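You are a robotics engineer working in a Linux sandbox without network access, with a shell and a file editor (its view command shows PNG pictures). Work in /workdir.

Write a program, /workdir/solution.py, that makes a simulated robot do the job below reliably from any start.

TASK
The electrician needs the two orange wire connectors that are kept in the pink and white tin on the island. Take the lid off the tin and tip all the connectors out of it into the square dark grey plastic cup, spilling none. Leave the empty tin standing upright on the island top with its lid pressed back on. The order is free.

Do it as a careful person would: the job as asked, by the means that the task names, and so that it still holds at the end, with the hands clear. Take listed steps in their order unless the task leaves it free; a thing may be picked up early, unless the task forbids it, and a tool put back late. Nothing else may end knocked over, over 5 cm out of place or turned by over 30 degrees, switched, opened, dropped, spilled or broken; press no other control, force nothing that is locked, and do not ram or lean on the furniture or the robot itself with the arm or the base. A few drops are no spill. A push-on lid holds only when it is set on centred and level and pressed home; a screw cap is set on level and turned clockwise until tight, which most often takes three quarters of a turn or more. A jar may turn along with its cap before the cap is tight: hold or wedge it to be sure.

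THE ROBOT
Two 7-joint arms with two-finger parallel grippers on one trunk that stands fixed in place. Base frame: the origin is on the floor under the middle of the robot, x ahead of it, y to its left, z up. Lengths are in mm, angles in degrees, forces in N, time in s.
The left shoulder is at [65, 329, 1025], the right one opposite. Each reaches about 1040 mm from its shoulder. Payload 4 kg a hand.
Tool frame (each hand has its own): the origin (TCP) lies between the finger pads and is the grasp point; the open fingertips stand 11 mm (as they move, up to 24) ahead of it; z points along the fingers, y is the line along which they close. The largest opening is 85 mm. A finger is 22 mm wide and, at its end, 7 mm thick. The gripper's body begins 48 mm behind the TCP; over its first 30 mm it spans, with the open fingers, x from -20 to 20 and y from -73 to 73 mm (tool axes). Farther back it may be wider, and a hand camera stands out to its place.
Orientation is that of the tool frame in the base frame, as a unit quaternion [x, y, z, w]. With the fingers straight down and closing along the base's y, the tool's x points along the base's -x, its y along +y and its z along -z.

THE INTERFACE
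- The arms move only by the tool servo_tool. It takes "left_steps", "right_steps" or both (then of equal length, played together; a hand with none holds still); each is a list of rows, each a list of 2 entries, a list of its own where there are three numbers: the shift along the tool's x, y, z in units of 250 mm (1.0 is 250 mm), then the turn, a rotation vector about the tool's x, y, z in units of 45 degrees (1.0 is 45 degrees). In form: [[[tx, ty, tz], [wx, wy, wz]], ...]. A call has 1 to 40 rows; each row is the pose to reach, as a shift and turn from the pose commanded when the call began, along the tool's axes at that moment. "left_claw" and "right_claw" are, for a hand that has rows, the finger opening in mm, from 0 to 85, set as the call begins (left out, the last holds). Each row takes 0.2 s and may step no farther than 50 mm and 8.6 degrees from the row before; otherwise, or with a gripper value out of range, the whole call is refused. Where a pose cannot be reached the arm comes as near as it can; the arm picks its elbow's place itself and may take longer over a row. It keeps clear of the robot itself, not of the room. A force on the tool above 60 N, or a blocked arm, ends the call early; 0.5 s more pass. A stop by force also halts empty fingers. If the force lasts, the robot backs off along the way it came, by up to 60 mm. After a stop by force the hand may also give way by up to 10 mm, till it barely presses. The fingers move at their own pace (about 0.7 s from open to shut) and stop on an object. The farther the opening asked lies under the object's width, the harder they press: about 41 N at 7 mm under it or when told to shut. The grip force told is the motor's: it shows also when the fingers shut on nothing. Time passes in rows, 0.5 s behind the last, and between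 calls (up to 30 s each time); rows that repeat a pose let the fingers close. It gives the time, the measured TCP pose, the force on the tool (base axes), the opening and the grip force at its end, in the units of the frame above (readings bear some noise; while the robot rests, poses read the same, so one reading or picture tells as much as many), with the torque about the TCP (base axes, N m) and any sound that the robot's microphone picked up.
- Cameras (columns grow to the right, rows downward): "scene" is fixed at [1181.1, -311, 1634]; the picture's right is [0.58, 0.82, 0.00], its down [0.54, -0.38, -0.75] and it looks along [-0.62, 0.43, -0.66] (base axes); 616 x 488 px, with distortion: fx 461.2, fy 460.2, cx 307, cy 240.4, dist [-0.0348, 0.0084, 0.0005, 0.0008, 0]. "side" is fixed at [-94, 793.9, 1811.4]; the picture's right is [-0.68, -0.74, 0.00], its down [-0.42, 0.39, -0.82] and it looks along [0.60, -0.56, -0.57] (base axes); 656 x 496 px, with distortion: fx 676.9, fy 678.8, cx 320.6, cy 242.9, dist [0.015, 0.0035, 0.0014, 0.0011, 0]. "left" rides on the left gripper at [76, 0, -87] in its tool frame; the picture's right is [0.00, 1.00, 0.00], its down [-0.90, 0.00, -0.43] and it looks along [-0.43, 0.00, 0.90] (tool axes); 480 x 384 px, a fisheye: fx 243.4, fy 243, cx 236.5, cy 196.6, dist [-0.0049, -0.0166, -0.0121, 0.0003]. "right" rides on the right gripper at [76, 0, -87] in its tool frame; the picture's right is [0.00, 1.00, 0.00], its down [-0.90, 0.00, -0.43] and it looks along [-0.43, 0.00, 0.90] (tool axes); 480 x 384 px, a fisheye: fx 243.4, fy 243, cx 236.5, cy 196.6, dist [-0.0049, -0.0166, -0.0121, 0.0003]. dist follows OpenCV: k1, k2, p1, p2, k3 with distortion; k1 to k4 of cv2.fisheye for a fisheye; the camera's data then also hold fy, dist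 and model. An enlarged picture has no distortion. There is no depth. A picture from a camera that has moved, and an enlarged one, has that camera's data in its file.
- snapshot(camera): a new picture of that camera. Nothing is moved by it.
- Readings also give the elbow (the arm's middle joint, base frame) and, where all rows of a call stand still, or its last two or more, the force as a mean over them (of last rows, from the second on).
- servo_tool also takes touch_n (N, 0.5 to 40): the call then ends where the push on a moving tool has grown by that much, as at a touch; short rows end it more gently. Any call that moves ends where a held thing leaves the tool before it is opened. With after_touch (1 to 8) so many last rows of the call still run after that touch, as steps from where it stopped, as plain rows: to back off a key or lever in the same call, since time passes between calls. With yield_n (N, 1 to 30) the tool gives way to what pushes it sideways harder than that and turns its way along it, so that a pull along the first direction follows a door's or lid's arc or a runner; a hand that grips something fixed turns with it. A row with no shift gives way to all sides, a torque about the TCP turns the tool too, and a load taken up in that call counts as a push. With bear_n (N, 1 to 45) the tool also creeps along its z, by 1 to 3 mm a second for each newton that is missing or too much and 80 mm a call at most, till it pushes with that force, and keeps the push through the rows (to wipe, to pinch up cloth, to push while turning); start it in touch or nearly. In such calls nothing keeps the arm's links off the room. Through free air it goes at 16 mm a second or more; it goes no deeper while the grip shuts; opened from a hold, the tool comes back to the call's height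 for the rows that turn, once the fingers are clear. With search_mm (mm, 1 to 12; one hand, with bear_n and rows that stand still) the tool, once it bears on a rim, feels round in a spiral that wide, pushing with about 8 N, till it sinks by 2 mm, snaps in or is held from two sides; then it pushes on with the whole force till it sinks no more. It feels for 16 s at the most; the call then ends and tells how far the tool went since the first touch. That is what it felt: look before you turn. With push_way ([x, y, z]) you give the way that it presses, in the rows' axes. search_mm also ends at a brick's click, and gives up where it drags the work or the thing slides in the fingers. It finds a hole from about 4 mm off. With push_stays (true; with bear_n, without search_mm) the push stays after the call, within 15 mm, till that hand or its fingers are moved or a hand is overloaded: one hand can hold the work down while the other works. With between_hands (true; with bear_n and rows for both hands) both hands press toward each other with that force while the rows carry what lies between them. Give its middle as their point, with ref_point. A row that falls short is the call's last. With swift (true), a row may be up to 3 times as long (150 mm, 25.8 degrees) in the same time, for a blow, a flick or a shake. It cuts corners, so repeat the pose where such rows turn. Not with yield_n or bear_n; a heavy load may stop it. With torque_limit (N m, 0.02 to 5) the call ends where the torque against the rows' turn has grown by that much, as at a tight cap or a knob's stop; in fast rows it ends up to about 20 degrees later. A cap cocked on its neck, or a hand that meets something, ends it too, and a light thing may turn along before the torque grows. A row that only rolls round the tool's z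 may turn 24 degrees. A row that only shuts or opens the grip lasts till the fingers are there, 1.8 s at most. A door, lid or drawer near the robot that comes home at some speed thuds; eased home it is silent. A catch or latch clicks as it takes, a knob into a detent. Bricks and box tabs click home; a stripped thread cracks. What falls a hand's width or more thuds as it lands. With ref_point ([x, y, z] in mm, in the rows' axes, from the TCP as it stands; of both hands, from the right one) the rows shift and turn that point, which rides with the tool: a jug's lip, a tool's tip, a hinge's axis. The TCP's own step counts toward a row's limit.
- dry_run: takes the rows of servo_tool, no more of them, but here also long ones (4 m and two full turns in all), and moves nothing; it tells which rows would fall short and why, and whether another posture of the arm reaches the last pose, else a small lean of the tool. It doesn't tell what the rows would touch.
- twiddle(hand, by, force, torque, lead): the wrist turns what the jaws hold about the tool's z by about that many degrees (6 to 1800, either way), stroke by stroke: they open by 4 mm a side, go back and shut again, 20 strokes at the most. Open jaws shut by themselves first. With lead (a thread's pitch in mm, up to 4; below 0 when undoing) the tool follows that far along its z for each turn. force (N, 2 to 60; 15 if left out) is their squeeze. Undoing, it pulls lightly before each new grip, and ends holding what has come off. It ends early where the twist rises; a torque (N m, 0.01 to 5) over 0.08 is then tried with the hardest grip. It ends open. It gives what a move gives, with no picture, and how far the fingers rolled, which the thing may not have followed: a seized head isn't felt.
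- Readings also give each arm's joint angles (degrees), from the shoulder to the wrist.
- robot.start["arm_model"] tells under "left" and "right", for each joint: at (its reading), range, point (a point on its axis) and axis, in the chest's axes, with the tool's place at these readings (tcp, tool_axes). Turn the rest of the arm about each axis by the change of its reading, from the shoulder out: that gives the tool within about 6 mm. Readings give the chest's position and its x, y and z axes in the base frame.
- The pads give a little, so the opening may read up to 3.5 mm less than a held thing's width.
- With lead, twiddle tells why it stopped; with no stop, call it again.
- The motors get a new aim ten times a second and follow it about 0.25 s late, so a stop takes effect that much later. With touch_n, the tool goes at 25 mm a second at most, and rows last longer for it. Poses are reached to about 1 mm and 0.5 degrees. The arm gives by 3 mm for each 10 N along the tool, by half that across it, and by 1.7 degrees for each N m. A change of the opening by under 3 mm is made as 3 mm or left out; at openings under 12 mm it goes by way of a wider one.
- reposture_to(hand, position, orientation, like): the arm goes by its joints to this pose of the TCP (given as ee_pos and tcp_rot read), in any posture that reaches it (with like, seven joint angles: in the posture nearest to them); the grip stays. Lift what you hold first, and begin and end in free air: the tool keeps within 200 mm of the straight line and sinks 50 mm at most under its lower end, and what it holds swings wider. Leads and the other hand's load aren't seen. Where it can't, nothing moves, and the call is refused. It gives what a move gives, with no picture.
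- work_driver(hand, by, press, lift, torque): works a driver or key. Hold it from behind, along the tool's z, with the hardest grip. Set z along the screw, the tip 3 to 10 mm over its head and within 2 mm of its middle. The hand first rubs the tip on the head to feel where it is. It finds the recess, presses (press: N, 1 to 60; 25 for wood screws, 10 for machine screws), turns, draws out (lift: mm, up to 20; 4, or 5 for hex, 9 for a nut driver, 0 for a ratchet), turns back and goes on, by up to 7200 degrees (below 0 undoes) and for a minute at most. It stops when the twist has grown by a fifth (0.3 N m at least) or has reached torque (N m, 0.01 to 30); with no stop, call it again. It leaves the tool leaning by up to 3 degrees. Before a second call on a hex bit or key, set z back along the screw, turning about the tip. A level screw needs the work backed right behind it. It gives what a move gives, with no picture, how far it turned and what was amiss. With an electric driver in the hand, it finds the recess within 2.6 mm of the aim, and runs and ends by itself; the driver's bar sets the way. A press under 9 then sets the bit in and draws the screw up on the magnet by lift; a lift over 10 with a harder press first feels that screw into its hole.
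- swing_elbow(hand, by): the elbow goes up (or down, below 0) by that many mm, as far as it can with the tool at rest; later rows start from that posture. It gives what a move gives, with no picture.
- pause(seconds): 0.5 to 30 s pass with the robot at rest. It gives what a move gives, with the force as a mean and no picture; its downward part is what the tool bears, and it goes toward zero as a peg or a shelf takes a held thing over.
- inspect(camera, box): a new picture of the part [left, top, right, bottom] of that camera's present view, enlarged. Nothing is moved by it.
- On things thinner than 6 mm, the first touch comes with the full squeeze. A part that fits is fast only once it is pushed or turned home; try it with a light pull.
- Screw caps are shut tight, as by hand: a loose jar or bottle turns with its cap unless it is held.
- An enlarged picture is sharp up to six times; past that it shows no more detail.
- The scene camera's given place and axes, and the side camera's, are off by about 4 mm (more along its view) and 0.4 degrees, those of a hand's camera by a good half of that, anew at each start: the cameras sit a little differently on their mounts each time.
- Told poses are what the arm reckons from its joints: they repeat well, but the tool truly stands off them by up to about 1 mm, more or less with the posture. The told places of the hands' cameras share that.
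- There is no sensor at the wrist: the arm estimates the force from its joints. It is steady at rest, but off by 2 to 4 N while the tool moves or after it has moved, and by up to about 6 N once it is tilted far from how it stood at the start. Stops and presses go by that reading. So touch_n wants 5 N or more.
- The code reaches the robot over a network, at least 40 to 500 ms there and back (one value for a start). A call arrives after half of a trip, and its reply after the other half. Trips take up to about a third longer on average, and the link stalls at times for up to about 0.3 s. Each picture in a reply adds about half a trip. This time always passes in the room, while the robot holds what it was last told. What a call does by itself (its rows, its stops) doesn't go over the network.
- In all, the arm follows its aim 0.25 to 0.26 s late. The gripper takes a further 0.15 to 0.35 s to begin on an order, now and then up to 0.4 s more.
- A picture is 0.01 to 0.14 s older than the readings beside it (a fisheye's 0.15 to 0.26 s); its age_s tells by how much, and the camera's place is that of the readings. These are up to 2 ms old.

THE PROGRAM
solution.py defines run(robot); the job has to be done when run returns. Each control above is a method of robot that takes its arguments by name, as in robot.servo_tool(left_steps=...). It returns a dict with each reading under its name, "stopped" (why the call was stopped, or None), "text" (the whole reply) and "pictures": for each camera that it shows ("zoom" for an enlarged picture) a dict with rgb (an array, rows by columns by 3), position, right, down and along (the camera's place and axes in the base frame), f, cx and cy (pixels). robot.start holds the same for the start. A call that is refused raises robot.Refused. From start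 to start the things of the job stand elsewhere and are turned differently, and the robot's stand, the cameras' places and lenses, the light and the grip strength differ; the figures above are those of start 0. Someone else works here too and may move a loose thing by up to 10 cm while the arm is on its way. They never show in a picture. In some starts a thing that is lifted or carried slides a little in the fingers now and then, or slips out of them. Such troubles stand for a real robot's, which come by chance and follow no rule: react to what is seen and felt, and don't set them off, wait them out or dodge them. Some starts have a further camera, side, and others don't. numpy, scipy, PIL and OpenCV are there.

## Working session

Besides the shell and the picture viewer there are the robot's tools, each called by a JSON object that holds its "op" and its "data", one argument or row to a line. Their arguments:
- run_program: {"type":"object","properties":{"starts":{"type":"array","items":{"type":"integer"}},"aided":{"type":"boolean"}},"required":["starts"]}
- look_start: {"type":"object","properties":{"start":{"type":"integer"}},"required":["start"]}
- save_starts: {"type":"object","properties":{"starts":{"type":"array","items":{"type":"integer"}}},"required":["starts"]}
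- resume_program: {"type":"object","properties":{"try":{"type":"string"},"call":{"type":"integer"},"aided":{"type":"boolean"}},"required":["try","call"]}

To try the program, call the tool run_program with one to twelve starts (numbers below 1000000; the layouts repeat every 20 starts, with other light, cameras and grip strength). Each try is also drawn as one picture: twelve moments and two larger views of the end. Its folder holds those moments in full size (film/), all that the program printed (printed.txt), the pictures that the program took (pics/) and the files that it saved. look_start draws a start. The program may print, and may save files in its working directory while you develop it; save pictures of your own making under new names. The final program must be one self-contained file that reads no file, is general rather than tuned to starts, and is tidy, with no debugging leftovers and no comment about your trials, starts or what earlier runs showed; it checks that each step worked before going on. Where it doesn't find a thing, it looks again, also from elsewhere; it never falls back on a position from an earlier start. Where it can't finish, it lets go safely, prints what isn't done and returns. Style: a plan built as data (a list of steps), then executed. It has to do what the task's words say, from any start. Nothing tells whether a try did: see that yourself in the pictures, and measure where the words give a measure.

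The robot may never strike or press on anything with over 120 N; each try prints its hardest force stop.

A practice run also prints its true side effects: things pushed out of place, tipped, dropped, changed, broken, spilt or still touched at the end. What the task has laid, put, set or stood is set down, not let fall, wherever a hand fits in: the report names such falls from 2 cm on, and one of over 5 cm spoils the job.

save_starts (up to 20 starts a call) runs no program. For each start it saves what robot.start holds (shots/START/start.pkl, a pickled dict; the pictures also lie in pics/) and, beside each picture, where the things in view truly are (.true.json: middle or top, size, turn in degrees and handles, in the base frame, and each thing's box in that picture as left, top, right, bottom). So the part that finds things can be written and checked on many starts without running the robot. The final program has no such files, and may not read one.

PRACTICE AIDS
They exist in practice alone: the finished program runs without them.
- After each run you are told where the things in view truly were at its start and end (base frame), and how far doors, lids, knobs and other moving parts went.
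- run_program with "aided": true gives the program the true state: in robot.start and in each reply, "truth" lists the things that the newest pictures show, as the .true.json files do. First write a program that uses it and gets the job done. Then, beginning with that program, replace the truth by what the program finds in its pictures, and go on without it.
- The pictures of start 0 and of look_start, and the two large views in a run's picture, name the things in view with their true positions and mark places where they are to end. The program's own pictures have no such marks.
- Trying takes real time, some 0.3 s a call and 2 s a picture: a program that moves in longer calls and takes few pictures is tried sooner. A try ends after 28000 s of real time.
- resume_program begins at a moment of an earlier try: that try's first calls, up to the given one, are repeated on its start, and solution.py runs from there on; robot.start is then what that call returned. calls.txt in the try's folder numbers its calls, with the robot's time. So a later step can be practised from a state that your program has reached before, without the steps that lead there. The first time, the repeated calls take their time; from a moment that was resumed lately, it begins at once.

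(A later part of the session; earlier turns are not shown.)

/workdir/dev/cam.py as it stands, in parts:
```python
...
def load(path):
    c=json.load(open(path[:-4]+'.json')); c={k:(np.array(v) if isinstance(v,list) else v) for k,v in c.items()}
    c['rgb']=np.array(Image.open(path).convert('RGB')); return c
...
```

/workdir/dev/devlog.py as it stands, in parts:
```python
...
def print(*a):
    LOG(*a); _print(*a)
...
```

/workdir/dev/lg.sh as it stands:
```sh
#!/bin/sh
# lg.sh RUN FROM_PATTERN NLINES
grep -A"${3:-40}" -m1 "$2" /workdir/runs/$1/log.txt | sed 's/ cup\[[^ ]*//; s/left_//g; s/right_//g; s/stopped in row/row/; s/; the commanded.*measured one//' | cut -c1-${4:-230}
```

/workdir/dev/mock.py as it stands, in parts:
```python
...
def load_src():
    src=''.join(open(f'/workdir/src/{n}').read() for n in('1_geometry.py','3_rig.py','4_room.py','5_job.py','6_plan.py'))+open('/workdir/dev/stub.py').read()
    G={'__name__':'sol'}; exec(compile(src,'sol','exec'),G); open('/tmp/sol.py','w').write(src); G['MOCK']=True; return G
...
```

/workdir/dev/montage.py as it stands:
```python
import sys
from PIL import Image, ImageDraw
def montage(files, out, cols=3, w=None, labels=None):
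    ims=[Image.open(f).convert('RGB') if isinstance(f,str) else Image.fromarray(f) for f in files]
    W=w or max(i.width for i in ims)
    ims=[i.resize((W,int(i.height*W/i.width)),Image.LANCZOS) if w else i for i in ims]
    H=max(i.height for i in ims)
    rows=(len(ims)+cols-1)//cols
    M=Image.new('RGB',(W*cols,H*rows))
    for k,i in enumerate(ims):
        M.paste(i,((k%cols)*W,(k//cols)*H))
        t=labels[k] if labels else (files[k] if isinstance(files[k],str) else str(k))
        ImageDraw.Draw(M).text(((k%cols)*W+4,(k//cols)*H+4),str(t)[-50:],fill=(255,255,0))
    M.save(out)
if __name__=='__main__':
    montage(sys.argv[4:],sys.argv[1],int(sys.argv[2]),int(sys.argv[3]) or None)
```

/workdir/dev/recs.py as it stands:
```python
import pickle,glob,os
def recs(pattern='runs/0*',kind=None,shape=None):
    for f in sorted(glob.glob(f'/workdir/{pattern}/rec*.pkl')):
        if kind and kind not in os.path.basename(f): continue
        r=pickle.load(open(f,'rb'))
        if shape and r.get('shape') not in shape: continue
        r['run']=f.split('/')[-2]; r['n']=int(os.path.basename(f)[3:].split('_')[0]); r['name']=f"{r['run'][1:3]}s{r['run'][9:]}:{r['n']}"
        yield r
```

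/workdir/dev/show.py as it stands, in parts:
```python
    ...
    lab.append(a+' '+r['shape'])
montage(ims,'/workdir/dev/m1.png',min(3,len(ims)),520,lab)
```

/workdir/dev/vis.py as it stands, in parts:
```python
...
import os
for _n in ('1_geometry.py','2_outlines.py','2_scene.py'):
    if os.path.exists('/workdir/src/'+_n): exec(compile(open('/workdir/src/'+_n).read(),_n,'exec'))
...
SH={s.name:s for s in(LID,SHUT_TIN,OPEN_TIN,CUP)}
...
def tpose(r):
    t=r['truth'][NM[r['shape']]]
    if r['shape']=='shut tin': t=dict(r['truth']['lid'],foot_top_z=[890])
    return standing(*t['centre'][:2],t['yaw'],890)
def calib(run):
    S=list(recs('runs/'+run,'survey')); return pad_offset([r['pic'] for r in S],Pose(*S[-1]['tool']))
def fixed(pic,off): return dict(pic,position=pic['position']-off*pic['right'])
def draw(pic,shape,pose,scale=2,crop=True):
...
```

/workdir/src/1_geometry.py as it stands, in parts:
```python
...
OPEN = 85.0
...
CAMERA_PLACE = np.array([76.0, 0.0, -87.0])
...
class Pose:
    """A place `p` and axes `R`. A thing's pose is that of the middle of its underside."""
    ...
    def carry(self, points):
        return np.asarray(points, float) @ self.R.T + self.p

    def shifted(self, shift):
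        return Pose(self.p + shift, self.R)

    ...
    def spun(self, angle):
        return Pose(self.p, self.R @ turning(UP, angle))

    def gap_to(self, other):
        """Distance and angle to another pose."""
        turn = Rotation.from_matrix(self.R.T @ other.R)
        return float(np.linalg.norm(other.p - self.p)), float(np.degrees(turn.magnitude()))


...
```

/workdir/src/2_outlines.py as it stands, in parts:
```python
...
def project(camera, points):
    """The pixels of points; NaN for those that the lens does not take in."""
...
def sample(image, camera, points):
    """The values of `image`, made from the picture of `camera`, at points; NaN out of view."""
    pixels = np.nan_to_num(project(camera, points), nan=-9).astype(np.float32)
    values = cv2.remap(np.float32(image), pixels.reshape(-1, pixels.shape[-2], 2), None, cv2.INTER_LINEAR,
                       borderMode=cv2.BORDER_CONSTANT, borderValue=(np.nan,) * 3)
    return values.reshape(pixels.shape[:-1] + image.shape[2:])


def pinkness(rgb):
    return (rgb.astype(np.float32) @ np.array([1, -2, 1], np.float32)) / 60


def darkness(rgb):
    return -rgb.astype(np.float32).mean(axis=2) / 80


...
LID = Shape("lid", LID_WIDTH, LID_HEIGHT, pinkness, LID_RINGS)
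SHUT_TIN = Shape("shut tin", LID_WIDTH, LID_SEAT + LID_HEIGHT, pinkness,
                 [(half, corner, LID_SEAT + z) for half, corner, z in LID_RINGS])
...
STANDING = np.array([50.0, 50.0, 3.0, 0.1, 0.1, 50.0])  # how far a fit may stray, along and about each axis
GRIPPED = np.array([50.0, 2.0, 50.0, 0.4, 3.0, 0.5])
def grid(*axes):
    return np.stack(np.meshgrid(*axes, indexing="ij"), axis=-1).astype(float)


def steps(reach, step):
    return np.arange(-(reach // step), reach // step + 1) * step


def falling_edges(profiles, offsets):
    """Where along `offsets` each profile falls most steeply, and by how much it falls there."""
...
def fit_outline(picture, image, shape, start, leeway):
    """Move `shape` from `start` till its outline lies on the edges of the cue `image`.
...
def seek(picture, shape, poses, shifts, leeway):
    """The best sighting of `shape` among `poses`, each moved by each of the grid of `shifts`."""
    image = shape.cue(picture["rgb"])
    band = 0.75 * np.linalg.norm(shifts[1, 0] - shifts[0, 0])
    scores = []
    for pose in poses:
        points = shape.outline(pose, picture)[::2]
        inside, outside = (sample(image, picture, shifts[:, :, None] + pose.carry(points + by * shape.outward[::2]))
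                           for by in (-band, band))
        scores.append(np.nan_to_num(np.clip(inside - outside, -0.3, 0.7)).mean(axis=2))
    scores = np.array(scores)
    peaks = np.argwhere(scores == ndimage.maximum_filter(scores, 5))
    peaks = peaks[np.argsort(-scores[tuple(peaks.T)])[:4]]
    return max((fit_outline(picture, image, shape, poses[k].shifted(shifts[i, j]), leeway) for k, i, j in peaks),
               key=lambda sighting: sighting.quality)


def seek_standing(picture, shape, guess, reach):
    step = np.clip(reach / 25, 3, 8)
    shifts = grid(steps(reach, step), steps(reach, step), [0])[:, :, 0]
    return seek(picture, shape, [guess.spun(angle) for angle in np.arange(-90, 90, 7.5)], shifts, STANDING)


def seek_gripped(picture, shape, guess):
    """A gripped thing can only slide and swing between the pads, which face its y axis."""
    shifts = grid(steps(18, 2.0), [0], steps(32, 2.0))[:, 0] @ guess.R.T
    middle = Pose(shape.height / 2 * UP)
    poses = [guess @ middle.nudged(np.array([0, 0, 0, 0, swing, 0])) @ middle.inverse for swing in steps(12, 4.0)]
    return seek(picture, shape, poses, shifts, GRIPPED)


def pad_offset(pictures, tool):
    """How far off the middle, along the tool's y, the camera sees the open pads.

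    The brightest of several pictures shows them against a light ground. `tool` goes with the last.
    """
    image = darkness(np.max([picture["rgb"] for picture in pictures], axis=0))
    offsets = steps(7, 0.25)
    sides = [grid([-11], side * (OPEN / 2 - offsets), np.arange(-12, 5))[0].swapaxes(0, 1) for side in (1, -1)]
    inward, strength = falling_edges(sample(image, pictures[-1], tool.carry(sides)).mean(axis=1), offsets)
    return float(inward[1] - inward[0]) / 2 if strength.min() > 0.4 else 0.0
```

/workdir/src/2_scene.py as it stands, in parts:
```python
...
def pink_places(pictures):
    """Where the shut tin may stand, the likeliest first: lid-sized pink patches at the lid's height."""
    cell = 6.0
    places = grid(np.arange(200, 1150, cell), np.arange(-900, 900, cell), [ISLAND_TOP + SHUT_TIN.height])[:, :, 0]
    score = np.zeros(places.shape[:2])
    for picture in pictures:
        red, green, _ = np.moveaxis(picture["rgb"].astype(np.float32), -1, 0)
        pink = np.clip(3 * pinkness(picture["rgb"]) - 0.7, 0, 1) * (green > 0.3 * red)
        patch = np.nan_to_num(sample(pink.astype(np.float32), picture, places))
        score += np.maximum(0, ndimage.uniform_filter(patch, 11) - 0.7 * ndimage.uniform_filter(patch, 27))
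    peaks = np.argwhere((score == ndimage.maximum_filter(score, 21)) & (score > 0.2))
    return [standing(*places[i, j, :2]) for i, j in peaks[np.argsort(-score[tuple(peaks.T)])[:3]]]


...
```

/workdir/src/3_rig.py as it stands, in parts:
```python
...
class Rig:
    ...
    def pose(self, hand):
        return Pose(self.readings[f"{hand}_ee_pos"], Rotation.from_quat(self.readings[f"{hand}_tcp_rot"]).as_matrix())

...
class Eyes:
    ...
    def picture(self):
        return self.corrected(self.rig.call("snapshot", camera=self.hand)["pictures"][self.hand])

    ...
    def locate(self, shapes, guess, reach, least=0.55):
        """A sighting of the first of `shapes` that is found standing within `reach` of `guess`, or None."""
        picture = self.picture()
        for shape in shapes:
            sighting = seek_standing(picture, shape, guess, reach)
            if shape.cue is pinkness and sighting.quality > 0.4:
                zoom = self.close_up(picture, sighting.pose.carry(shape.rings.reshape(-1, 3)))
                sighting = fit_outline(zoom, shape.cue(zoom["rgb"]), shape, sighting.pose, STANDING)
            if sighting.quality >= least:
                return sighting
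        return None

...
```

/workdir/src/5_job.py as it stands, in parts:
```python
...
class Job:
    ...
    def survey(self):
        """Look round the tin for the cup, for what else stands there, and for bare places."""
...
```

```bash
cd /workdir && cat > dev/t17.py <<'E'
from vis import *
import warnings; warnings.simplefilter('ignore')
ims=[]
r=pickle.load(open(glob.glob('runs/011_start105/rec25*')[0],'rb')); pic=fixed(r['pic'],r['offset']); g=Pose(*r['tool'])@Pose(*r['grip'])
a=fit_outline(pic,pinkness(pic['rgb']),LID,g,GRIPPED)
ims.append(draw(pic,LID,a.pose,4)); c=np.clip(pinkness(pic['rgb'])*100+50,0,255).astype(np.uint8)
ims.append(draw(dict(pic,rgb=np.dstack([c]*3)),LID,a.pose,4))
for s in(107,101,105,100):
    P,T=pickle.load(open(f'runs/011_start{s}/survey.pkl','rb')); m=np.max([p['rgb'] for p in P],axis=0)
    p=P[-1]; R=np.array([-.9*p['down']*1+(-.43)*p['along'],p['right'],-.43*p['down']+.9*p['along']]).T; R=Rotation.from_matrix(R).as_matrix(); tool=Pose(p['position']-R@CAMERA_PLACE,R)
    image=darkness(m); offsets=steps(7,.25)
    sides=[grid([-11], side * (OPEN / 2 - offsets), np.arange(-12, 5))[0].swapaxes(0, 1) for side in (1, -1)]
    prof=sample(image, p, tool.carry(sides)).mean(axis=1); print(s,falling_edges(prof, offsets)); print((prof[:,::4]*-80).round())
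    im=cv2.resize(m,None,fx=3,fy=3,interpolation=cv2.INTER_CUBIC)
    for u,v in (project(p,tool.carry(sides)[:,::4,::14]).reshape(-1,2)+.5)*3: cv2.circle(im,(int(u),int(v)),1,(0,255,0),-1)
    ims.append(im[600:1000,300:1150])
montage(ims,'dev/m1.png',2,760)
E
python dev/t17.py; dev/lg.sh 011_start101 "STEP empty_tin" 16 260
```

```text
107 (array([-1.3, -1.1]), array([2.5, 0.1], dtype=float32))
[[ 18.  20.  21.  21.  22.  25. 171. 228. 223. 222. 222. 221. 219. 219. 217.]
 [ 37.  38.  38.  39.  38.  39.  44.  47.  49.  53.  58.  60.  64.  69.  75.]]
101 (array([-0.9, -1.8]), array([2.5, 2.2], dtype=float32))
[[ 30.  31.  31.  31.  32.  28. 120. 237. 229. 229. 228. 228. 227. 226. 225.]
 [ 38.  37.  36.  36.  33.  84. 215. 210. 209. 209. 208. 208. 208. 207. 208.]]
105 (array([-1.2, -0.9]), array([2.2, 1.9], dtype=float32))
[[ 25.  25.  26.  26.  27.  33. 143. 212. 209. 209. 208. 208. 207. 206. 205.]
 [ 31.  31.  32.  32.  33.  32. 106. 189. 189. 188. 188. 188. 188. 188. 188.]]
100 (array([-4. ,  2.4]), array([2.2, 1.8], dtype=float32))
[[ 26.  26.  34. 128. 215. 222. 220. 220. 220. 220. 220. 219. 218. 218. 218.]
 [ 43.  44.  44.  45.  45.  44.  44.  44.  42.  83. 177. 202. 200. 200. 200.]]
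STEP empty_tin cpu=14
  #67 140.7 ser l  p=[624.1,202.9,1073.4] F=[-0.2,1.1,-2.1] M=[0.05,0.03,-0.04] w=73.6 q=[31,14,8,124,-48,-30,32]   | tin[633,203,1033]y91t1 tor[646,204,993]y90t1 lid[555,338,899]y91t0
   rec13 in_hand open tin: change=[3.2,0.5,-42.2] [0.0,-0.3,-0.0] tool_in_thing=[-10.0,-1.0,96.0]
  #69 147.2 ser l  p=[823.6,227.4,1102.3] F=[0.5,1.0,-2.8] M=[-0.17,0.09,-0.07] w=73.6 q=[-4,39,-23,56,18,46,67]   | tin[838,257,1077]y12t60 tor[847,272,1028]y91t68 tor[834,278,1032]y16t70 lid[555,338,899]y91t0
   rec14 in_hand open tin: change=[4.3,-1.2,-0.5] [0.1,-2.4,0.1] tool_in_thing=[-10.3,0.3,97.0]
   rec15 locate cup: [814.7,167.2,890.1] y-134.1 q=0.93 moved=[-1.8,-2.5] err=[0.7,-1.8] -0.1
  #72 156.7 ser l  p=[797.8,167.2,1044.6] F=[-0.4,1.7,-3.2] M=[0.17,-0.1,-0.1] w=73.6 q=[47,54,53,108,5,-56,110]  thud | tin[827,177,1073]y-98t141 tor[788,151,900]y41t98 tor[802,168,900]y-93t98 lid[555,338,899]y91t0
  #73 158.6 ser l  p=[797.9,167.3,1044.9] F=[-0.4,1.6,-3.2] M=[0.16,-0.11,-0.09] w=73.6 q=[47,54,53,108,5,-56,110]   | tin[827,177,1074]y-98t141 tor[788,151,900]y41t98 tor[802,168,900]y-93t98 lid[555,338,899]y91t0
  #74 163.8 ser l  p=[824.3,226.0,1103.7] F=[0.8,0.8,-3.5] M=[-0.15,0.09,-0.01] w=73.6 q=[-4,40,-26,55,24,48,63]   | tin[839,257,1079]y11t61 tor[788,151,900]y41t98 tor[802,168,900]y-93t98 lid[555,338,899]y91t0
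   rec16 in_hand open tin: change=[-7.4,0.4,-0.8] [-0.1,5.3,0.0] tool_in_thing=[-11.8,-0.2,97.1]
   orange_share: 0.0
STEP stand_tin cpu=14
  #77 171.0 ser l  p=[618.9,203.4,1117.1] F=[0.7,0.8,-4.1] M=[0.08,-0.07,-0.01] w=73.6 q=[39,9,15,123,-56,-28,41]   | tin[630,204,1077]y91t3 tor[788,151,900]y41t98 tor[802,168,900]y-93t98 lid[555,338,899]y91t0
   rec17 in_hand open tin: change=[4.3,0.2,2.3] [0.0,-3.2,-0.0] tool_in_thing=[-10.8,-0.4,95.5]
  #79 173.4 ser l  p=[620.9,202.5,1046.1] F=[-1.2,2.5,-3.3] M=[-0.04,-0.13,-0.27] w=73.6 q=[34,17,10,127,-40,-33,22]   | tin[630,203,1005]y91t1 lid[555,338,899]y91t0
  #80 177.9 ser l {'touch_n': 6.0} p=[621.2,203.4,988.0] F=[-0.5,1.8,-1.1] M=[0.08,-0.04,-0.14] w=73.6 q=[30,26,7,131,-32,-44,11] row 18 (left hand): the force on the tool changed by as much as was asked; the commanded pose now l  | tin[630,204,947]y91t1 lid[5
  #81 180.3 ser l {'claw': 85.0} p=[620.2,203.1,987.5] F=[0.1,2.0,-0.6] M=[0.13,-0.12,-0.07] w=85.2 q=[30,26,7,131,-32,-44,11]   | tin[630,204,946]y91t0 lid[555,338,899]y91t0
```

View /workdir/dev/m1.png

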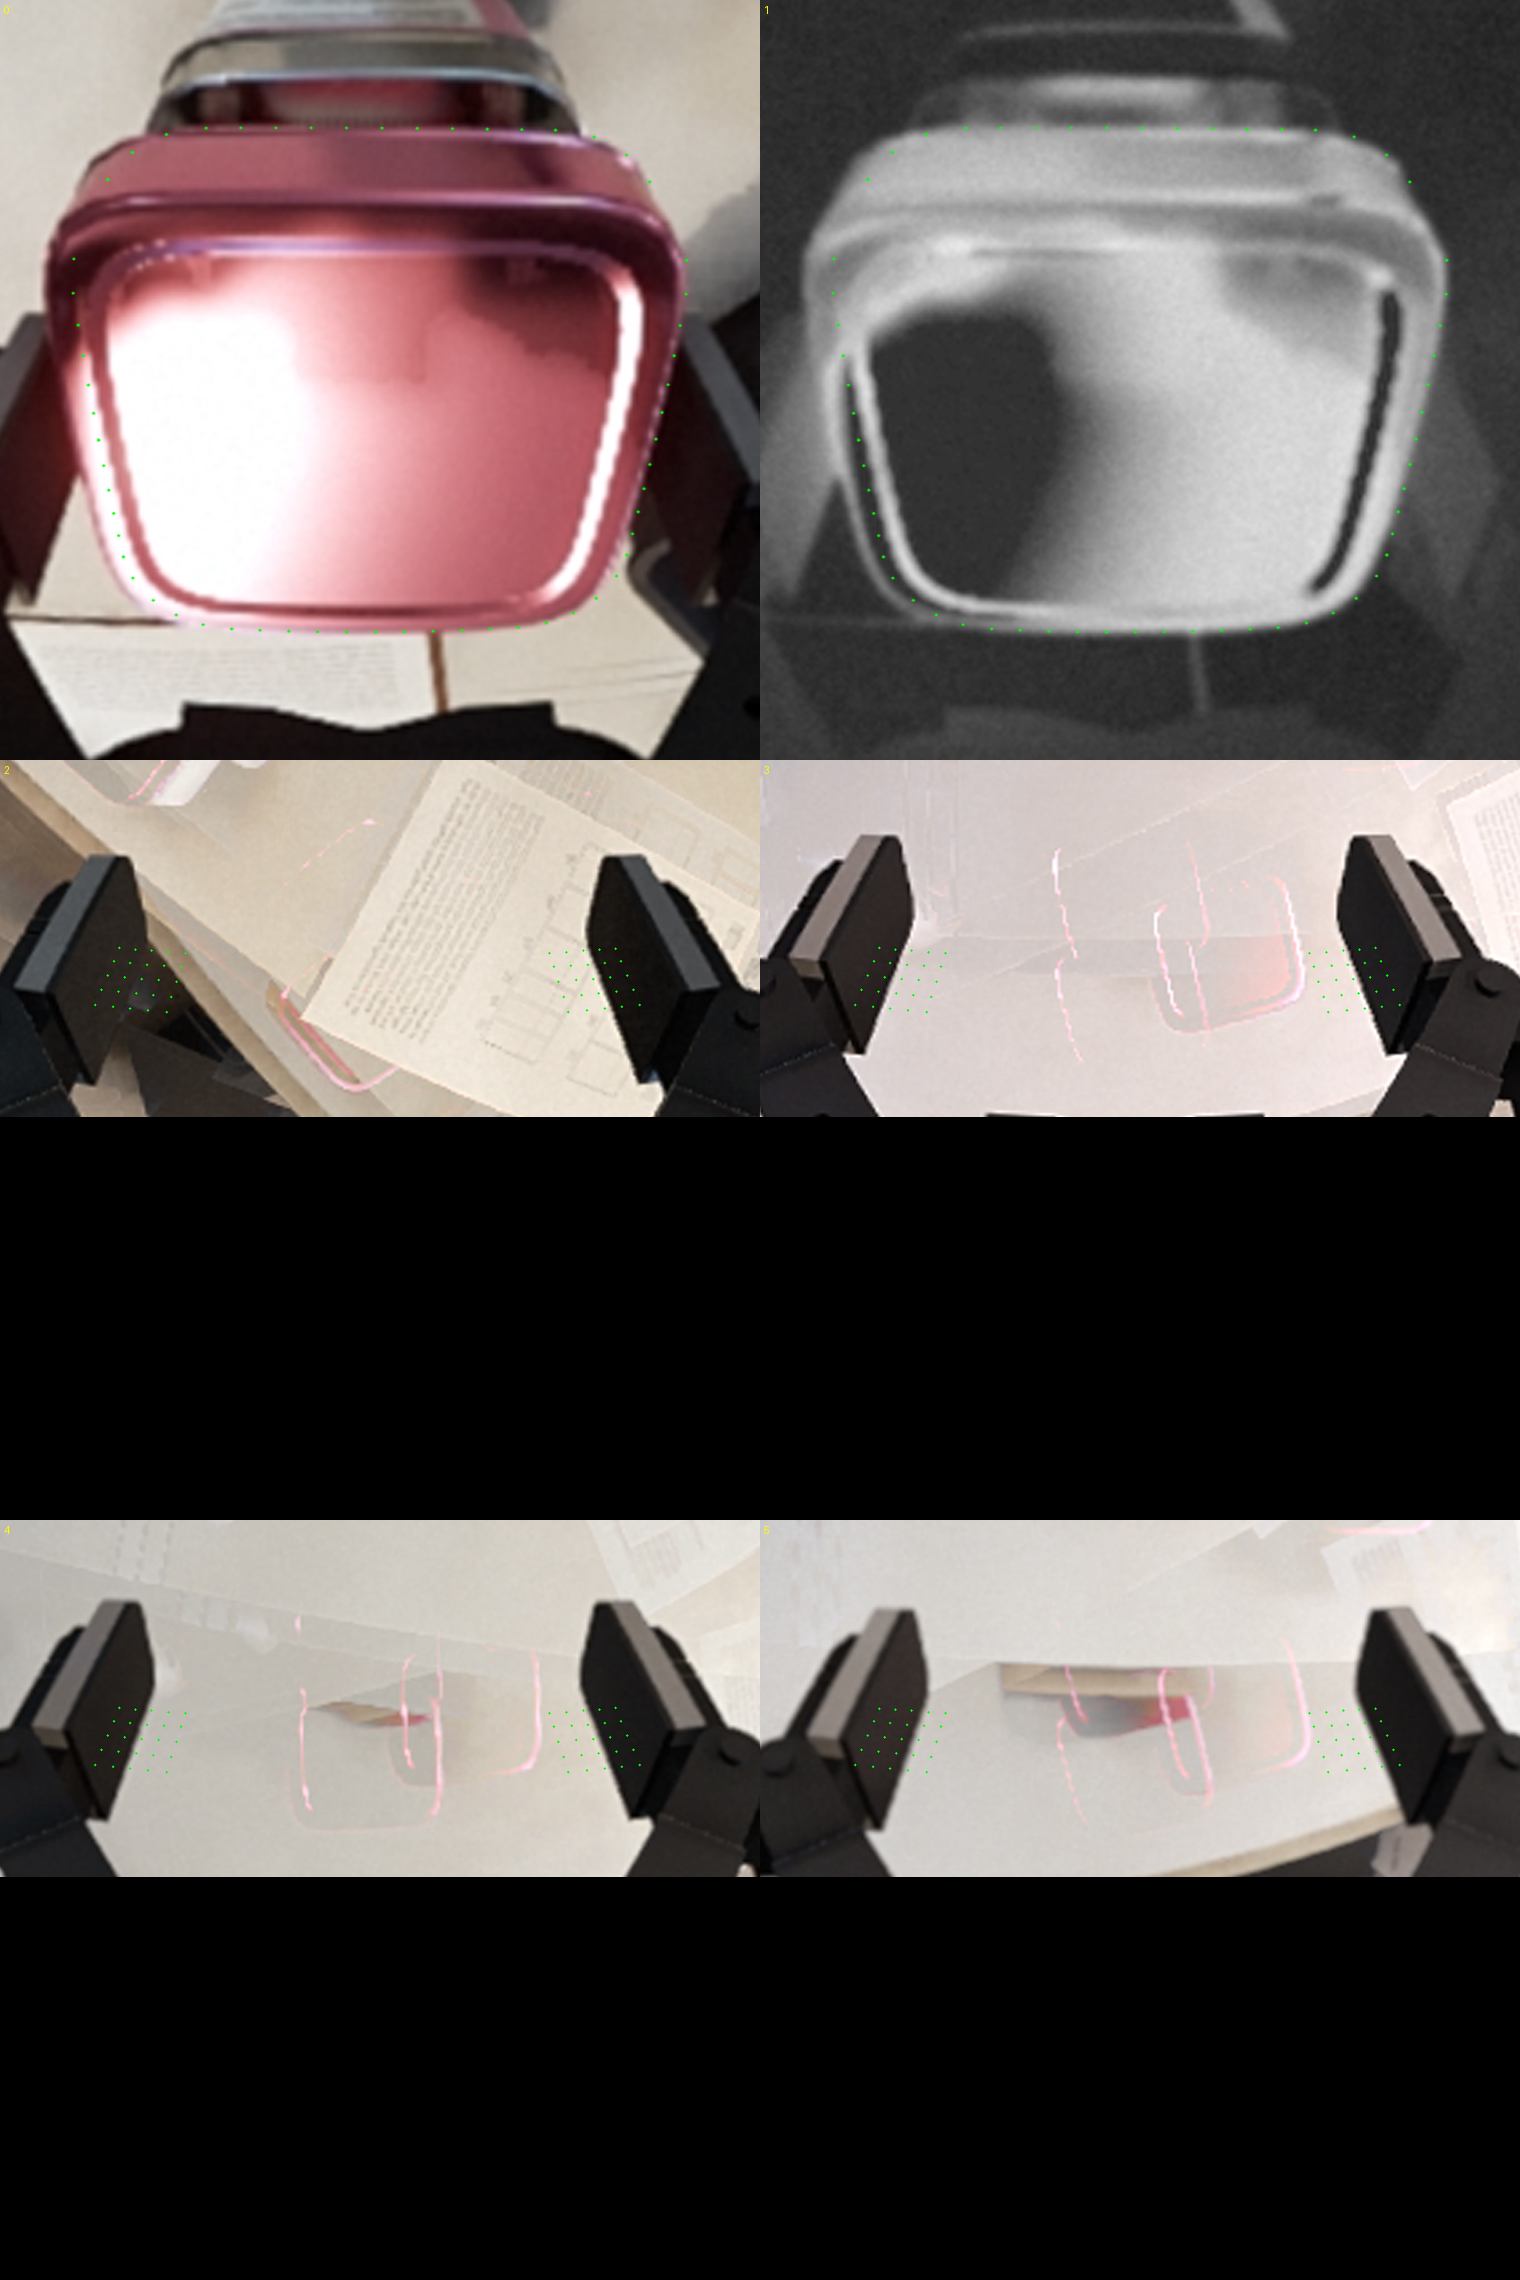

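```bash
cd /workdir && cat > dev/ed.py <<'E'
def sub(path, old, new, n=1):
    path='/workdir/src/'+path; s=open(path).read(); assert s.count(old)==n,(path,old,s.count(old)); open(path,'w').write(s.replace(old,new))
E
cat > dev/t18.py <<'E'
from vis import *
import warnings; warnings.simplefilter('ignore')
H=[];L=[]
for run in sorted(glob.glob('runs/0*')):
    if run[5:8] in('010',) or run[5:8]<'008': continue
    off=calib(run[5:]) if run[5:8]<'010' else None
    for r in recs(run,shape=['lid','shut tin']):
        pic=fixed(r['pic'],r.get('offset',off)); S=SH[r['shape']]
        if r['kind']=='inhand':
            g=Pose(*r['tool'])@Pose(*r['grip']); b=seek_gripped(pic,S,g); d=g.R.T@(b.pose.carry((0,0,9))-r['truth']['lid']['centre']) if r['truth'] else np.zeros(3)
            H.append((b.quality,*d,g.gap_to(b.pose)[0]))
            if b.quality<.8 or g.gap_to(b.pose)[0]>6: print(r['name'],round(b.quality,2),d,g.gap_to(b.pose))
        elif r['kind']=='locate' and r['truth'] and r.get('found',1) and r['n']<40:
            t=tpose(r); s=seek_standing(pic,S,t,40); q=s.quality
            if r.get('zoom'):
                z=fixed(r['zoom'],r.get('offset',off)); s=fit_outline(z,S.cue(z if 'picture' in S.cue.__code__.co_varnames else z['rgb']),S,s.pose,STANDING)
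            e=s.pose.p-t.p; L.append((q,s.quality,e@pic['right'],e[2]))
            if min(q,s.quality)<.75: print(r['name'],r['shape'],round(q,2),round(s.quality,2),e)
np.set_printoptions(precision=2)
for A in(H,L): A=np.array(A); print(len(A),'mean',A.mean(0),'sd',A.std(0),'min',A.min(0),'max',A.max(0))
E
python dev/t18.py; cd dev; python - <<'E'
from ed import sub
sub('2_outlines.py','''def pinkness(rgb):
    return (rgb.astype(np.float32) @ np.array([1, -2, 1], np.float32)) / 60


def darkness(rgb):
    return -rgb.astype(np.float32).mean(axis=2) / 80
''','''def pinkness(picture):
    """How pink each pixel is. Narrow highlights between pink count as pink."""
    rgb = picture["rgb"].astype(np.float32)
    pink = rgb @ np.array([1, -2, 1], np.float32) / 60
    size = 2 * int(picture["f"] / 40) + 1
    highlight = (rgb[..., 0] > 240) & (cv2.morphologyEx(pink, cv2.MORPH_CLOSE, np.ones((size, size))) > 0.4)
    return np.where(highlight, np.maximum(pink, 1.5), pink)


def darkness(picture):
    return -picture["rgb"].astype(np.float32).mean(axis=2) / 80
''')
sub('2_outlines.py','shape.cue(picture["rgb"])','shape.cue(picture)')
sub('3_rig.py','shape.cue(zoom["rgb"])','shape.cue(zoom)')
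sub('2_scene.py','pinkness(picture["rgb"])','pinkness(picture)')
sub('2_outlines.py','''    image = darkness(np.max([picture["rgb"] for picture in pictures], axis=0))
    offsets = steps(7, 0.25)
    sides = [grid([-11], side * (OPEN / 2 - offsets), np.arange(-12, 5))[0].swapaxes(0, 1) for side in (1, -1)]
    inward, strength = falling_edges(sample(image, pictures[-1], tool.carry(sides)).mean(axis=1), offsets)
    return float(inward[1] - inward[0]) / 2 if strength.min() > 0.4 else 0.0
''','''    image = np.min([darkness(picture) for picture in pictures], axis=0)
    offsets, signs = steps(7, 0.25), np.array([1, -1])
    pads = [grid([-11], sign * (OPEN / 2 + 1 - offsets), np.arange(-12, 5))[0].swapaxes(0, 1) for sign in signs]
    inward, strength = falling_edges(sample(image, pictures[-1], tool.carry(pads)).mean(axis=1), offsets)
    clear = strength > 0.8
    return float(np.mean((-signs * inward)[clear])) if clear.any() else 0.0
''')
sub('2_outlines.py','''    return max((fit_outline(picture, image, shape, poses[k].shifted(shifts[i, j]), leeway) for k, i, j in peaks),
               key=lambda sighting: sighting.quality)
''','''    return [fit_outline(picture, image, shape, poses[k].shifted(shifts[i, j]), leeway) for k, i, j in peaks]
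''')
sub('2_outlines.py','"""The best sighting of `shape` among','"""The likeliest sightings of `shape` among')
sub('2_outlines.py','''    return seek(picture, shape, [guess.spun(angle) for angle in np.arange(-90, 90, 7.5)], shifts, STANDING)
''','''    sightings = seek(picture, shape, [guess.spun(angle) for angle in np.arange(-90, 90, 7.5)], shifts, STANDING)
    return max(sightings, key=lambda sighting: sighting.quality)
''')
sub('2_outlines.py','''    shifts = grid(steps(18, 2.0), [0], steps(32, 2.0))[:, 0] @ guess.R.T
''','''    shifts = grid(steps(14, 2.0), [0], steps(min(50, 0.6 * shape.height), 2.0))[:, 0] @ guess.R.T
''')
sub('2_outlines.py','''    return seek(picture, shape, poses, shifts, GRIPPED)
''','''    sightings = seek(picture, shape, poses, shifts, GRIPPED)
    sightings.append(fit_outline(picture, shape.cue(picture), shape, guess, GRIPPED))
    return max(sightings, key=lambda sighting: sighting.quality - sum(guess.gap_to(sighting.pose)) / 120)
''')
E
cd ..; python dev/t18.py
```

```text
09s20:11 shut tin 0.73 0.73 [-0.3  2.4  2.9]
09s20:26 lid 0.65 0.65 [-0.1  3.   0.9]
09s33:12 shut tin 0.68 0.68 [0.9 1.9 0.3]
09s38:9 shut tin 0.72 0.72 [ 1.7 -0.4 -3.2]
09s38:32 shut tin 0.72 0.72 [ 2.  -1.1 -1.2]
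09s38:33 shut tin 0.72 0.72 [ 1.1 -1.5 -2.8]
09s43:29 0.68 [ 1.6  0.8 -0.9] (1.8339794411546388, 3.456161935398401)
11s100:5 shut tin 0.73 0.97 [0.  1.1 1.6]
11s100:37 shut tin 0.63 0.98 [0.  0.7 1.7]
11s105:25 0.73 [-19.9   0.1 -15.3] (26.897072726873827, 1.5824327552397568)
48 mean [ 0.93  0.59 -0.14  0.55  2.43] sd [0.06 3.28 0.68 3.04 3.76] min [  0.68 -19.86  -1.49 -15.34   0.14] max [ 1.    3.24  0.9   5.   26.9 ]
117 mean [0.88 0.92 0.04 1.06] sd [0.09 0.09 0.99 2.04] min [ 0.63  0.65 -2.73 -5.55] max [1.   1.   2.08 6.03]
09s20:13 0.75 [ 1.1 -0.4  0. ] (0.9138933648333942, 0.08425755325929705)
09s20:26 lid 0.7 0.7 [ 0.1  2.5 -0.5]
09s20:33 shut tin 0.68 0.68 [ 0.7  1.5 -2.1]
09s36:12 shut tin 0.7 0.7 [ 1.2 -0.2  0.8]
09s38:13 0.73 [-0.5 -2.   1.6] (2.717905366027045, 2.174461168436458)
09s38:27 lid 0.73 0.73 [ 0.2 -0.2  2.2]
11s107:20 lid 0.7 0.98 [ 0.2 -2.1  4.7]
48 mean [ 0.91  0.91 -0.33  0.57  1.84] sd [0.06 1.42 0.81 1.94 1.16] min [ 0.73 -2.37 -2.43 -3.52  0.22] max [1.   3.24 1.09 5.   5.06]
117 mean [0.91 0.94 0.07 0.94] sd [0.08 0.07 0.92 1.97] min [ 0.68  0.68 -2.73 -2.21] max [1.   1.   1.82 5.96]
```

```bash
cd /workdir && cat > dev/t19.py <<'E'
from vis import *
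import warnings; warnings.simplefilter('ignore')
ims=[];lab=[]
for a in sys.argv[1:]:
    run,n=a.split(':'); r=pickle.load(open(glob.glob(f'/workdir/runs/{run}/rec{int(n):02d}_*')[0],'rb'))
    pic=fixed(r['pic'],r['offset'] if 'offset' in r else calib(run)); S=SH[r['shape']]
    s=seek_gripped(pic,S,Pose(*r['tool'])@Pose(*r['grip'])) if r['kind']=='inhand' else seek_standing(pic,S,Pose(*r['guess']),40)
    c=np.clip(S.cue(pic)*100+50,0,255).astype(np.uint8)
    ims+=[draw(pic,S,s.pose,3),draw(dict(pic,rgb=np.dstack([c]*3)),S,s.pose,3)]; lab+=[a,f'{s.quality:.2f}']
montage(ims,'dev/m1.png',4,380,lab)
E
python dev/t19.py 009_start20:13 009_start38:13 011_start105:25 009_start20:33 009_start36:12 011_start107:20
```

```text
(no output)
```

View /workdir/dev/m1.png

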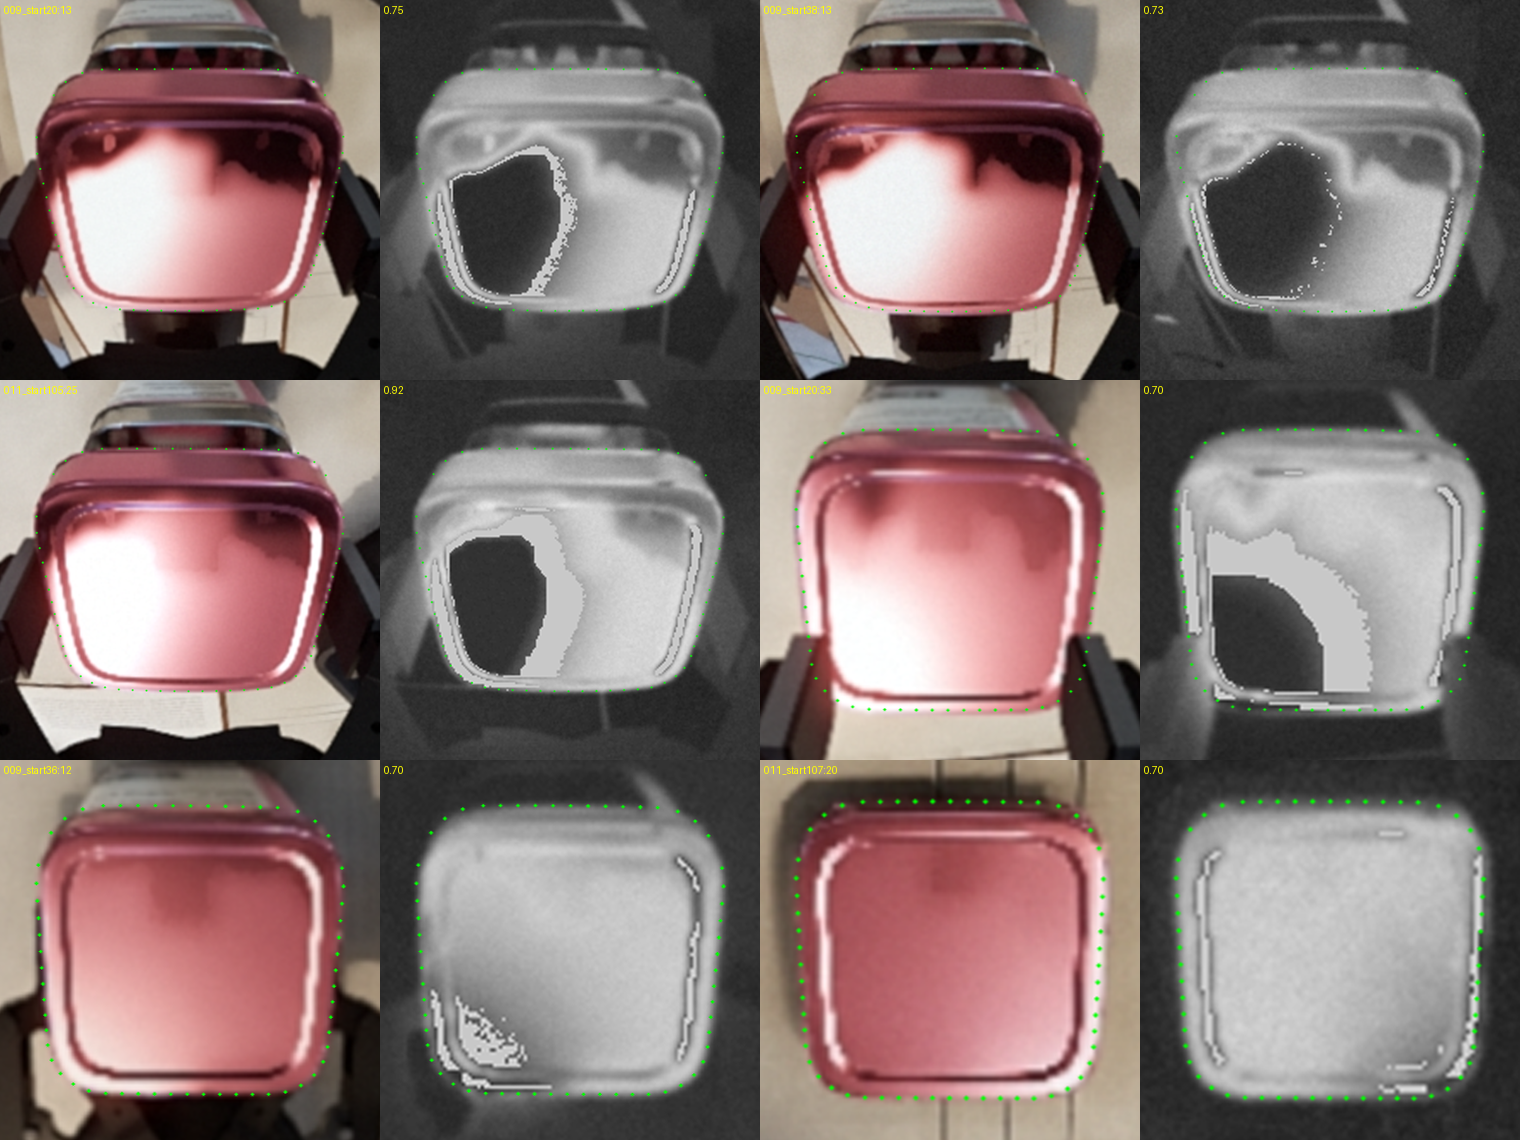

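```bash
cd /workdir && cat > dev/t20.py <<'E'
from vis import *
import warnings; warnings.simplefilter('ignore')
def mk(kind):
    def cue(picture):
        rgb=picture["rgb"].astype(np.float32); pink=rgb@np.array([1,-2,1],np.float32)/60
        size=2*int(picture["f"]/40)+1; K=np.ones((size,size))
        closed=cv2.morphologyEx(pink,cv2.MORPH_CLOSE,K)
        if kind=='plain': return pink
        if kind=='closed': return closed
        if kind=='closedclip': return np.minimum(closed,1.1)
        if kind=='bright': return pink+(closed-pink)*np.clip((rgb[...,0]-150)/50,0,1)
        if kind=='brightclip': return np.minimum(1.1,pink+(closed-pink)*np.clip((rgb[...,0]-150)/50,0,1))
        if kind=='tophat': return pink+np.clip(closed/.5,0,1)*cv2.morphologyEx(rgb[...,1].copy(),cv2.MORPH_TOPHAT,K)/80
        if kind=='tophatclip': return np.minimum(1.5,pink+np.clip(closed/.5,0,1)*cv2.morphologyEx(rgb[...,1].copy(),cv2.MORPH_TOPHAT,K)/80)
    return cue
D=[]
for run in sorted(glob.glob('runs/0*')):
    if run[5:8] in('010',) or run[5:8]<'008': continue
    off=calib(run[5:]) if run[5:8]<'010' else None
    D+=[(r,r.get('offset',off)) for r in recs(run,shape=['lid','shut tin'])]
np.set_printoptions(precision=2)
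for kind in sys.argv[1:]:
    LID.cue=SHUT_TIN.cue=mk(kind); H=[];L=[];Z=[]
    for r,off in D:
        pic=fixed(r['pic'],off); S=SH[r['shape']]
        if r['kind']=='inhand':
            g=Pose(*r['tool'])@Pose(*r['grip']); b=seek_gripped(pic,S,g); d=g.R.T@(b.pose.carry((0,0,9))-r['truth']['lid']['centre'])
            H.append((b.quality,*d,g.gap_to(b.pose)[1]))
        elif r['kind']=='locate' and r.get('found',1) and r['n']<40:
            t=tpose(r); s=seek_standing(pic,S,t,40); e=s.pose.p-t.p; L.append((s.quality,e@pic['right'],e[2]))
            if r.get('zoom'):
                z=fixed(r['zoom'],off); s=fit_outline(z,S.cue(z),S,s.pose,STANDING); e=s.pose.p-t.p; Z.append((s.quality,e@pic['right'],e[2]))
    print(kind)
    for A in(H,L,Z): A=np.array(A); print(' ',len(A),'mean',A.mean(0),'sd',A.std(0),'min',A.min(0),'max',A.max(0))
E
python dev/t20.py plain closed closedclip bright > /tmp/a.txt & python dev/t20.py brightclip tophat tophatclip; wait; cat /tmp/a.txt
```

```text
brightclip
  48 mean [ 0.93  1.15 -0.24  1.    0.38] sd [0.04 1.38 0.7  1.87 0.23] min [ 0.85 -2.1  -1.48 -1.92  0.01] max [1.   3.27 1.22 4.81 1.13]
  117 mean [ 0.92 -0.32  2.26] sd [0.07 0.89 1.96] min [ 0.72 -2.66 -3.5 ] max [1.   2.12 7.11]
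  67 mean [0.99 0.24 1.91] sd [0.02 0.66 1.85] min [ 0.87 -1.08 -0.96] max [1.   1.81 6.18]
tophat
  48 mean [ 0.86 -0.79 -0.78 -0.83  1.51] sd [0.1  3.74 1.18 3.04 1.8 ] min [  0.67 -11.24  -3.55  -7.36   0.07] max [1.   3.06 1.54 5.17 5.97]
  117 mean [ 0.89 -0.13  0.3 ] sd [0.09 1.15 2.18] min [ 0.67 -3.16 -5.98] max [1.   3.58 5.24]
  67 mean [ 0.93  0.55 -0.08] sd [0.06 1.13 2.36] min [ 0.75 -1.11 -6.49] max [1.   4.1  4.33]
tophatclip
  48 mean [ 0.92  1.04 -0.3   0.97  0.4 ] sd [0.04 1.38 0.74 1.95 0.37] min [ 0.83 -2.35 -1.8  -1.86  0.06] max [1.   3.26 1.06 5.24 1.53]
  117 mean [ 0.9  -0.29  1.34] sd [0.08 0.86 1.88] min [ 0.67 -2.26 -2.45] max [1.   1.68 6.27]
  67 mean [0.96 0.25 1.46] sd [0.04 0.67 1.91] min [ 0.85 -1.1  -1.34] max [1.   1.9  5.94]
plain
  48 mean [ 0.93  0.98 -0.25  0.73  0.38] sd [0.06 1.38 0.82 2.18 0.53] min [ 0.65 -2.37 -3.44 -4.57  0.04] max [1.   3.24 0.9  5.02 3.74]
  117 mean [ 0.88 -0.33  1.05] sd [0.09 1.05 2.22] min [ 0.63 -2.73 -5.28] max [1.   2.07 6.65]
  67 mean [0.98 0.24 1.55] sd [0.02 0.66 1.9 ] min [ 0.9  -1.09 -1.18] max [1.   1.8  6.03]
closed
  48 mean [ 0.93  0.88 -0.2   0.7   0.33] sd [0.04 1.38 0.7  1.91 0.28] min [ 0.78 -2.57 -1.52 -2.16  0.04] max [1.   3.1  1.1  4.83 1.64]
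  117 mean [ 0.88 -0.42  1.02] sd [0.09 0.94 2.21] min [ 0.65 -2.68 -6.7 ] max [1.   2.   6.55]
  67 mean [0.98 0.24 1.4 ] sd [0.02 0.66 1.88] min [ 0.92 -1.1  -1.25] max [1.   1.81 5.84]
closedclip
  48 mean [ 0.91  1.04 -0.25  0.9   0.43] sd [0.05 1.38 0.7  1.89 0.28] min [ 0.78 -2.3  -1.5  -2.04  0.08] max [1.   3.15 1.22 4.82 1.18]
  117 mean [ 0.91 -0.31  2.16] sd [0.08 0.89 1.94] min [ 0.73 -2.64 -3.62] max [1.   2.11 7.08]
  67 mean [0.96 0.23 1.87] sd [0.05 0.66 1.83] min [ 0.83 -1.08 -1.  ] max [1.   1.8  6.12]
bright
  48 mean [ 0.94  1.   -0.18  0.81  0.32] sd [0.04 1.39 0.7  1.92 0.2 ] min [ 0.8  -2.4  -1.5  -2.02  0.06] max [1.   3.21 1.12 4.96 1.03]
  117 mean [ 0.89 -0.42  1.25] sd [0.09 0.92 2.13] min [ 0.65 -2.67 -5.96] max [1.   2.02 6.68]
  67 mean [0.99 0.24 1.49] sd [0.01 0.66 1.9 ] min [ 0.95 -1.1  -1.19] max [1.   1.82 6.  ]
```

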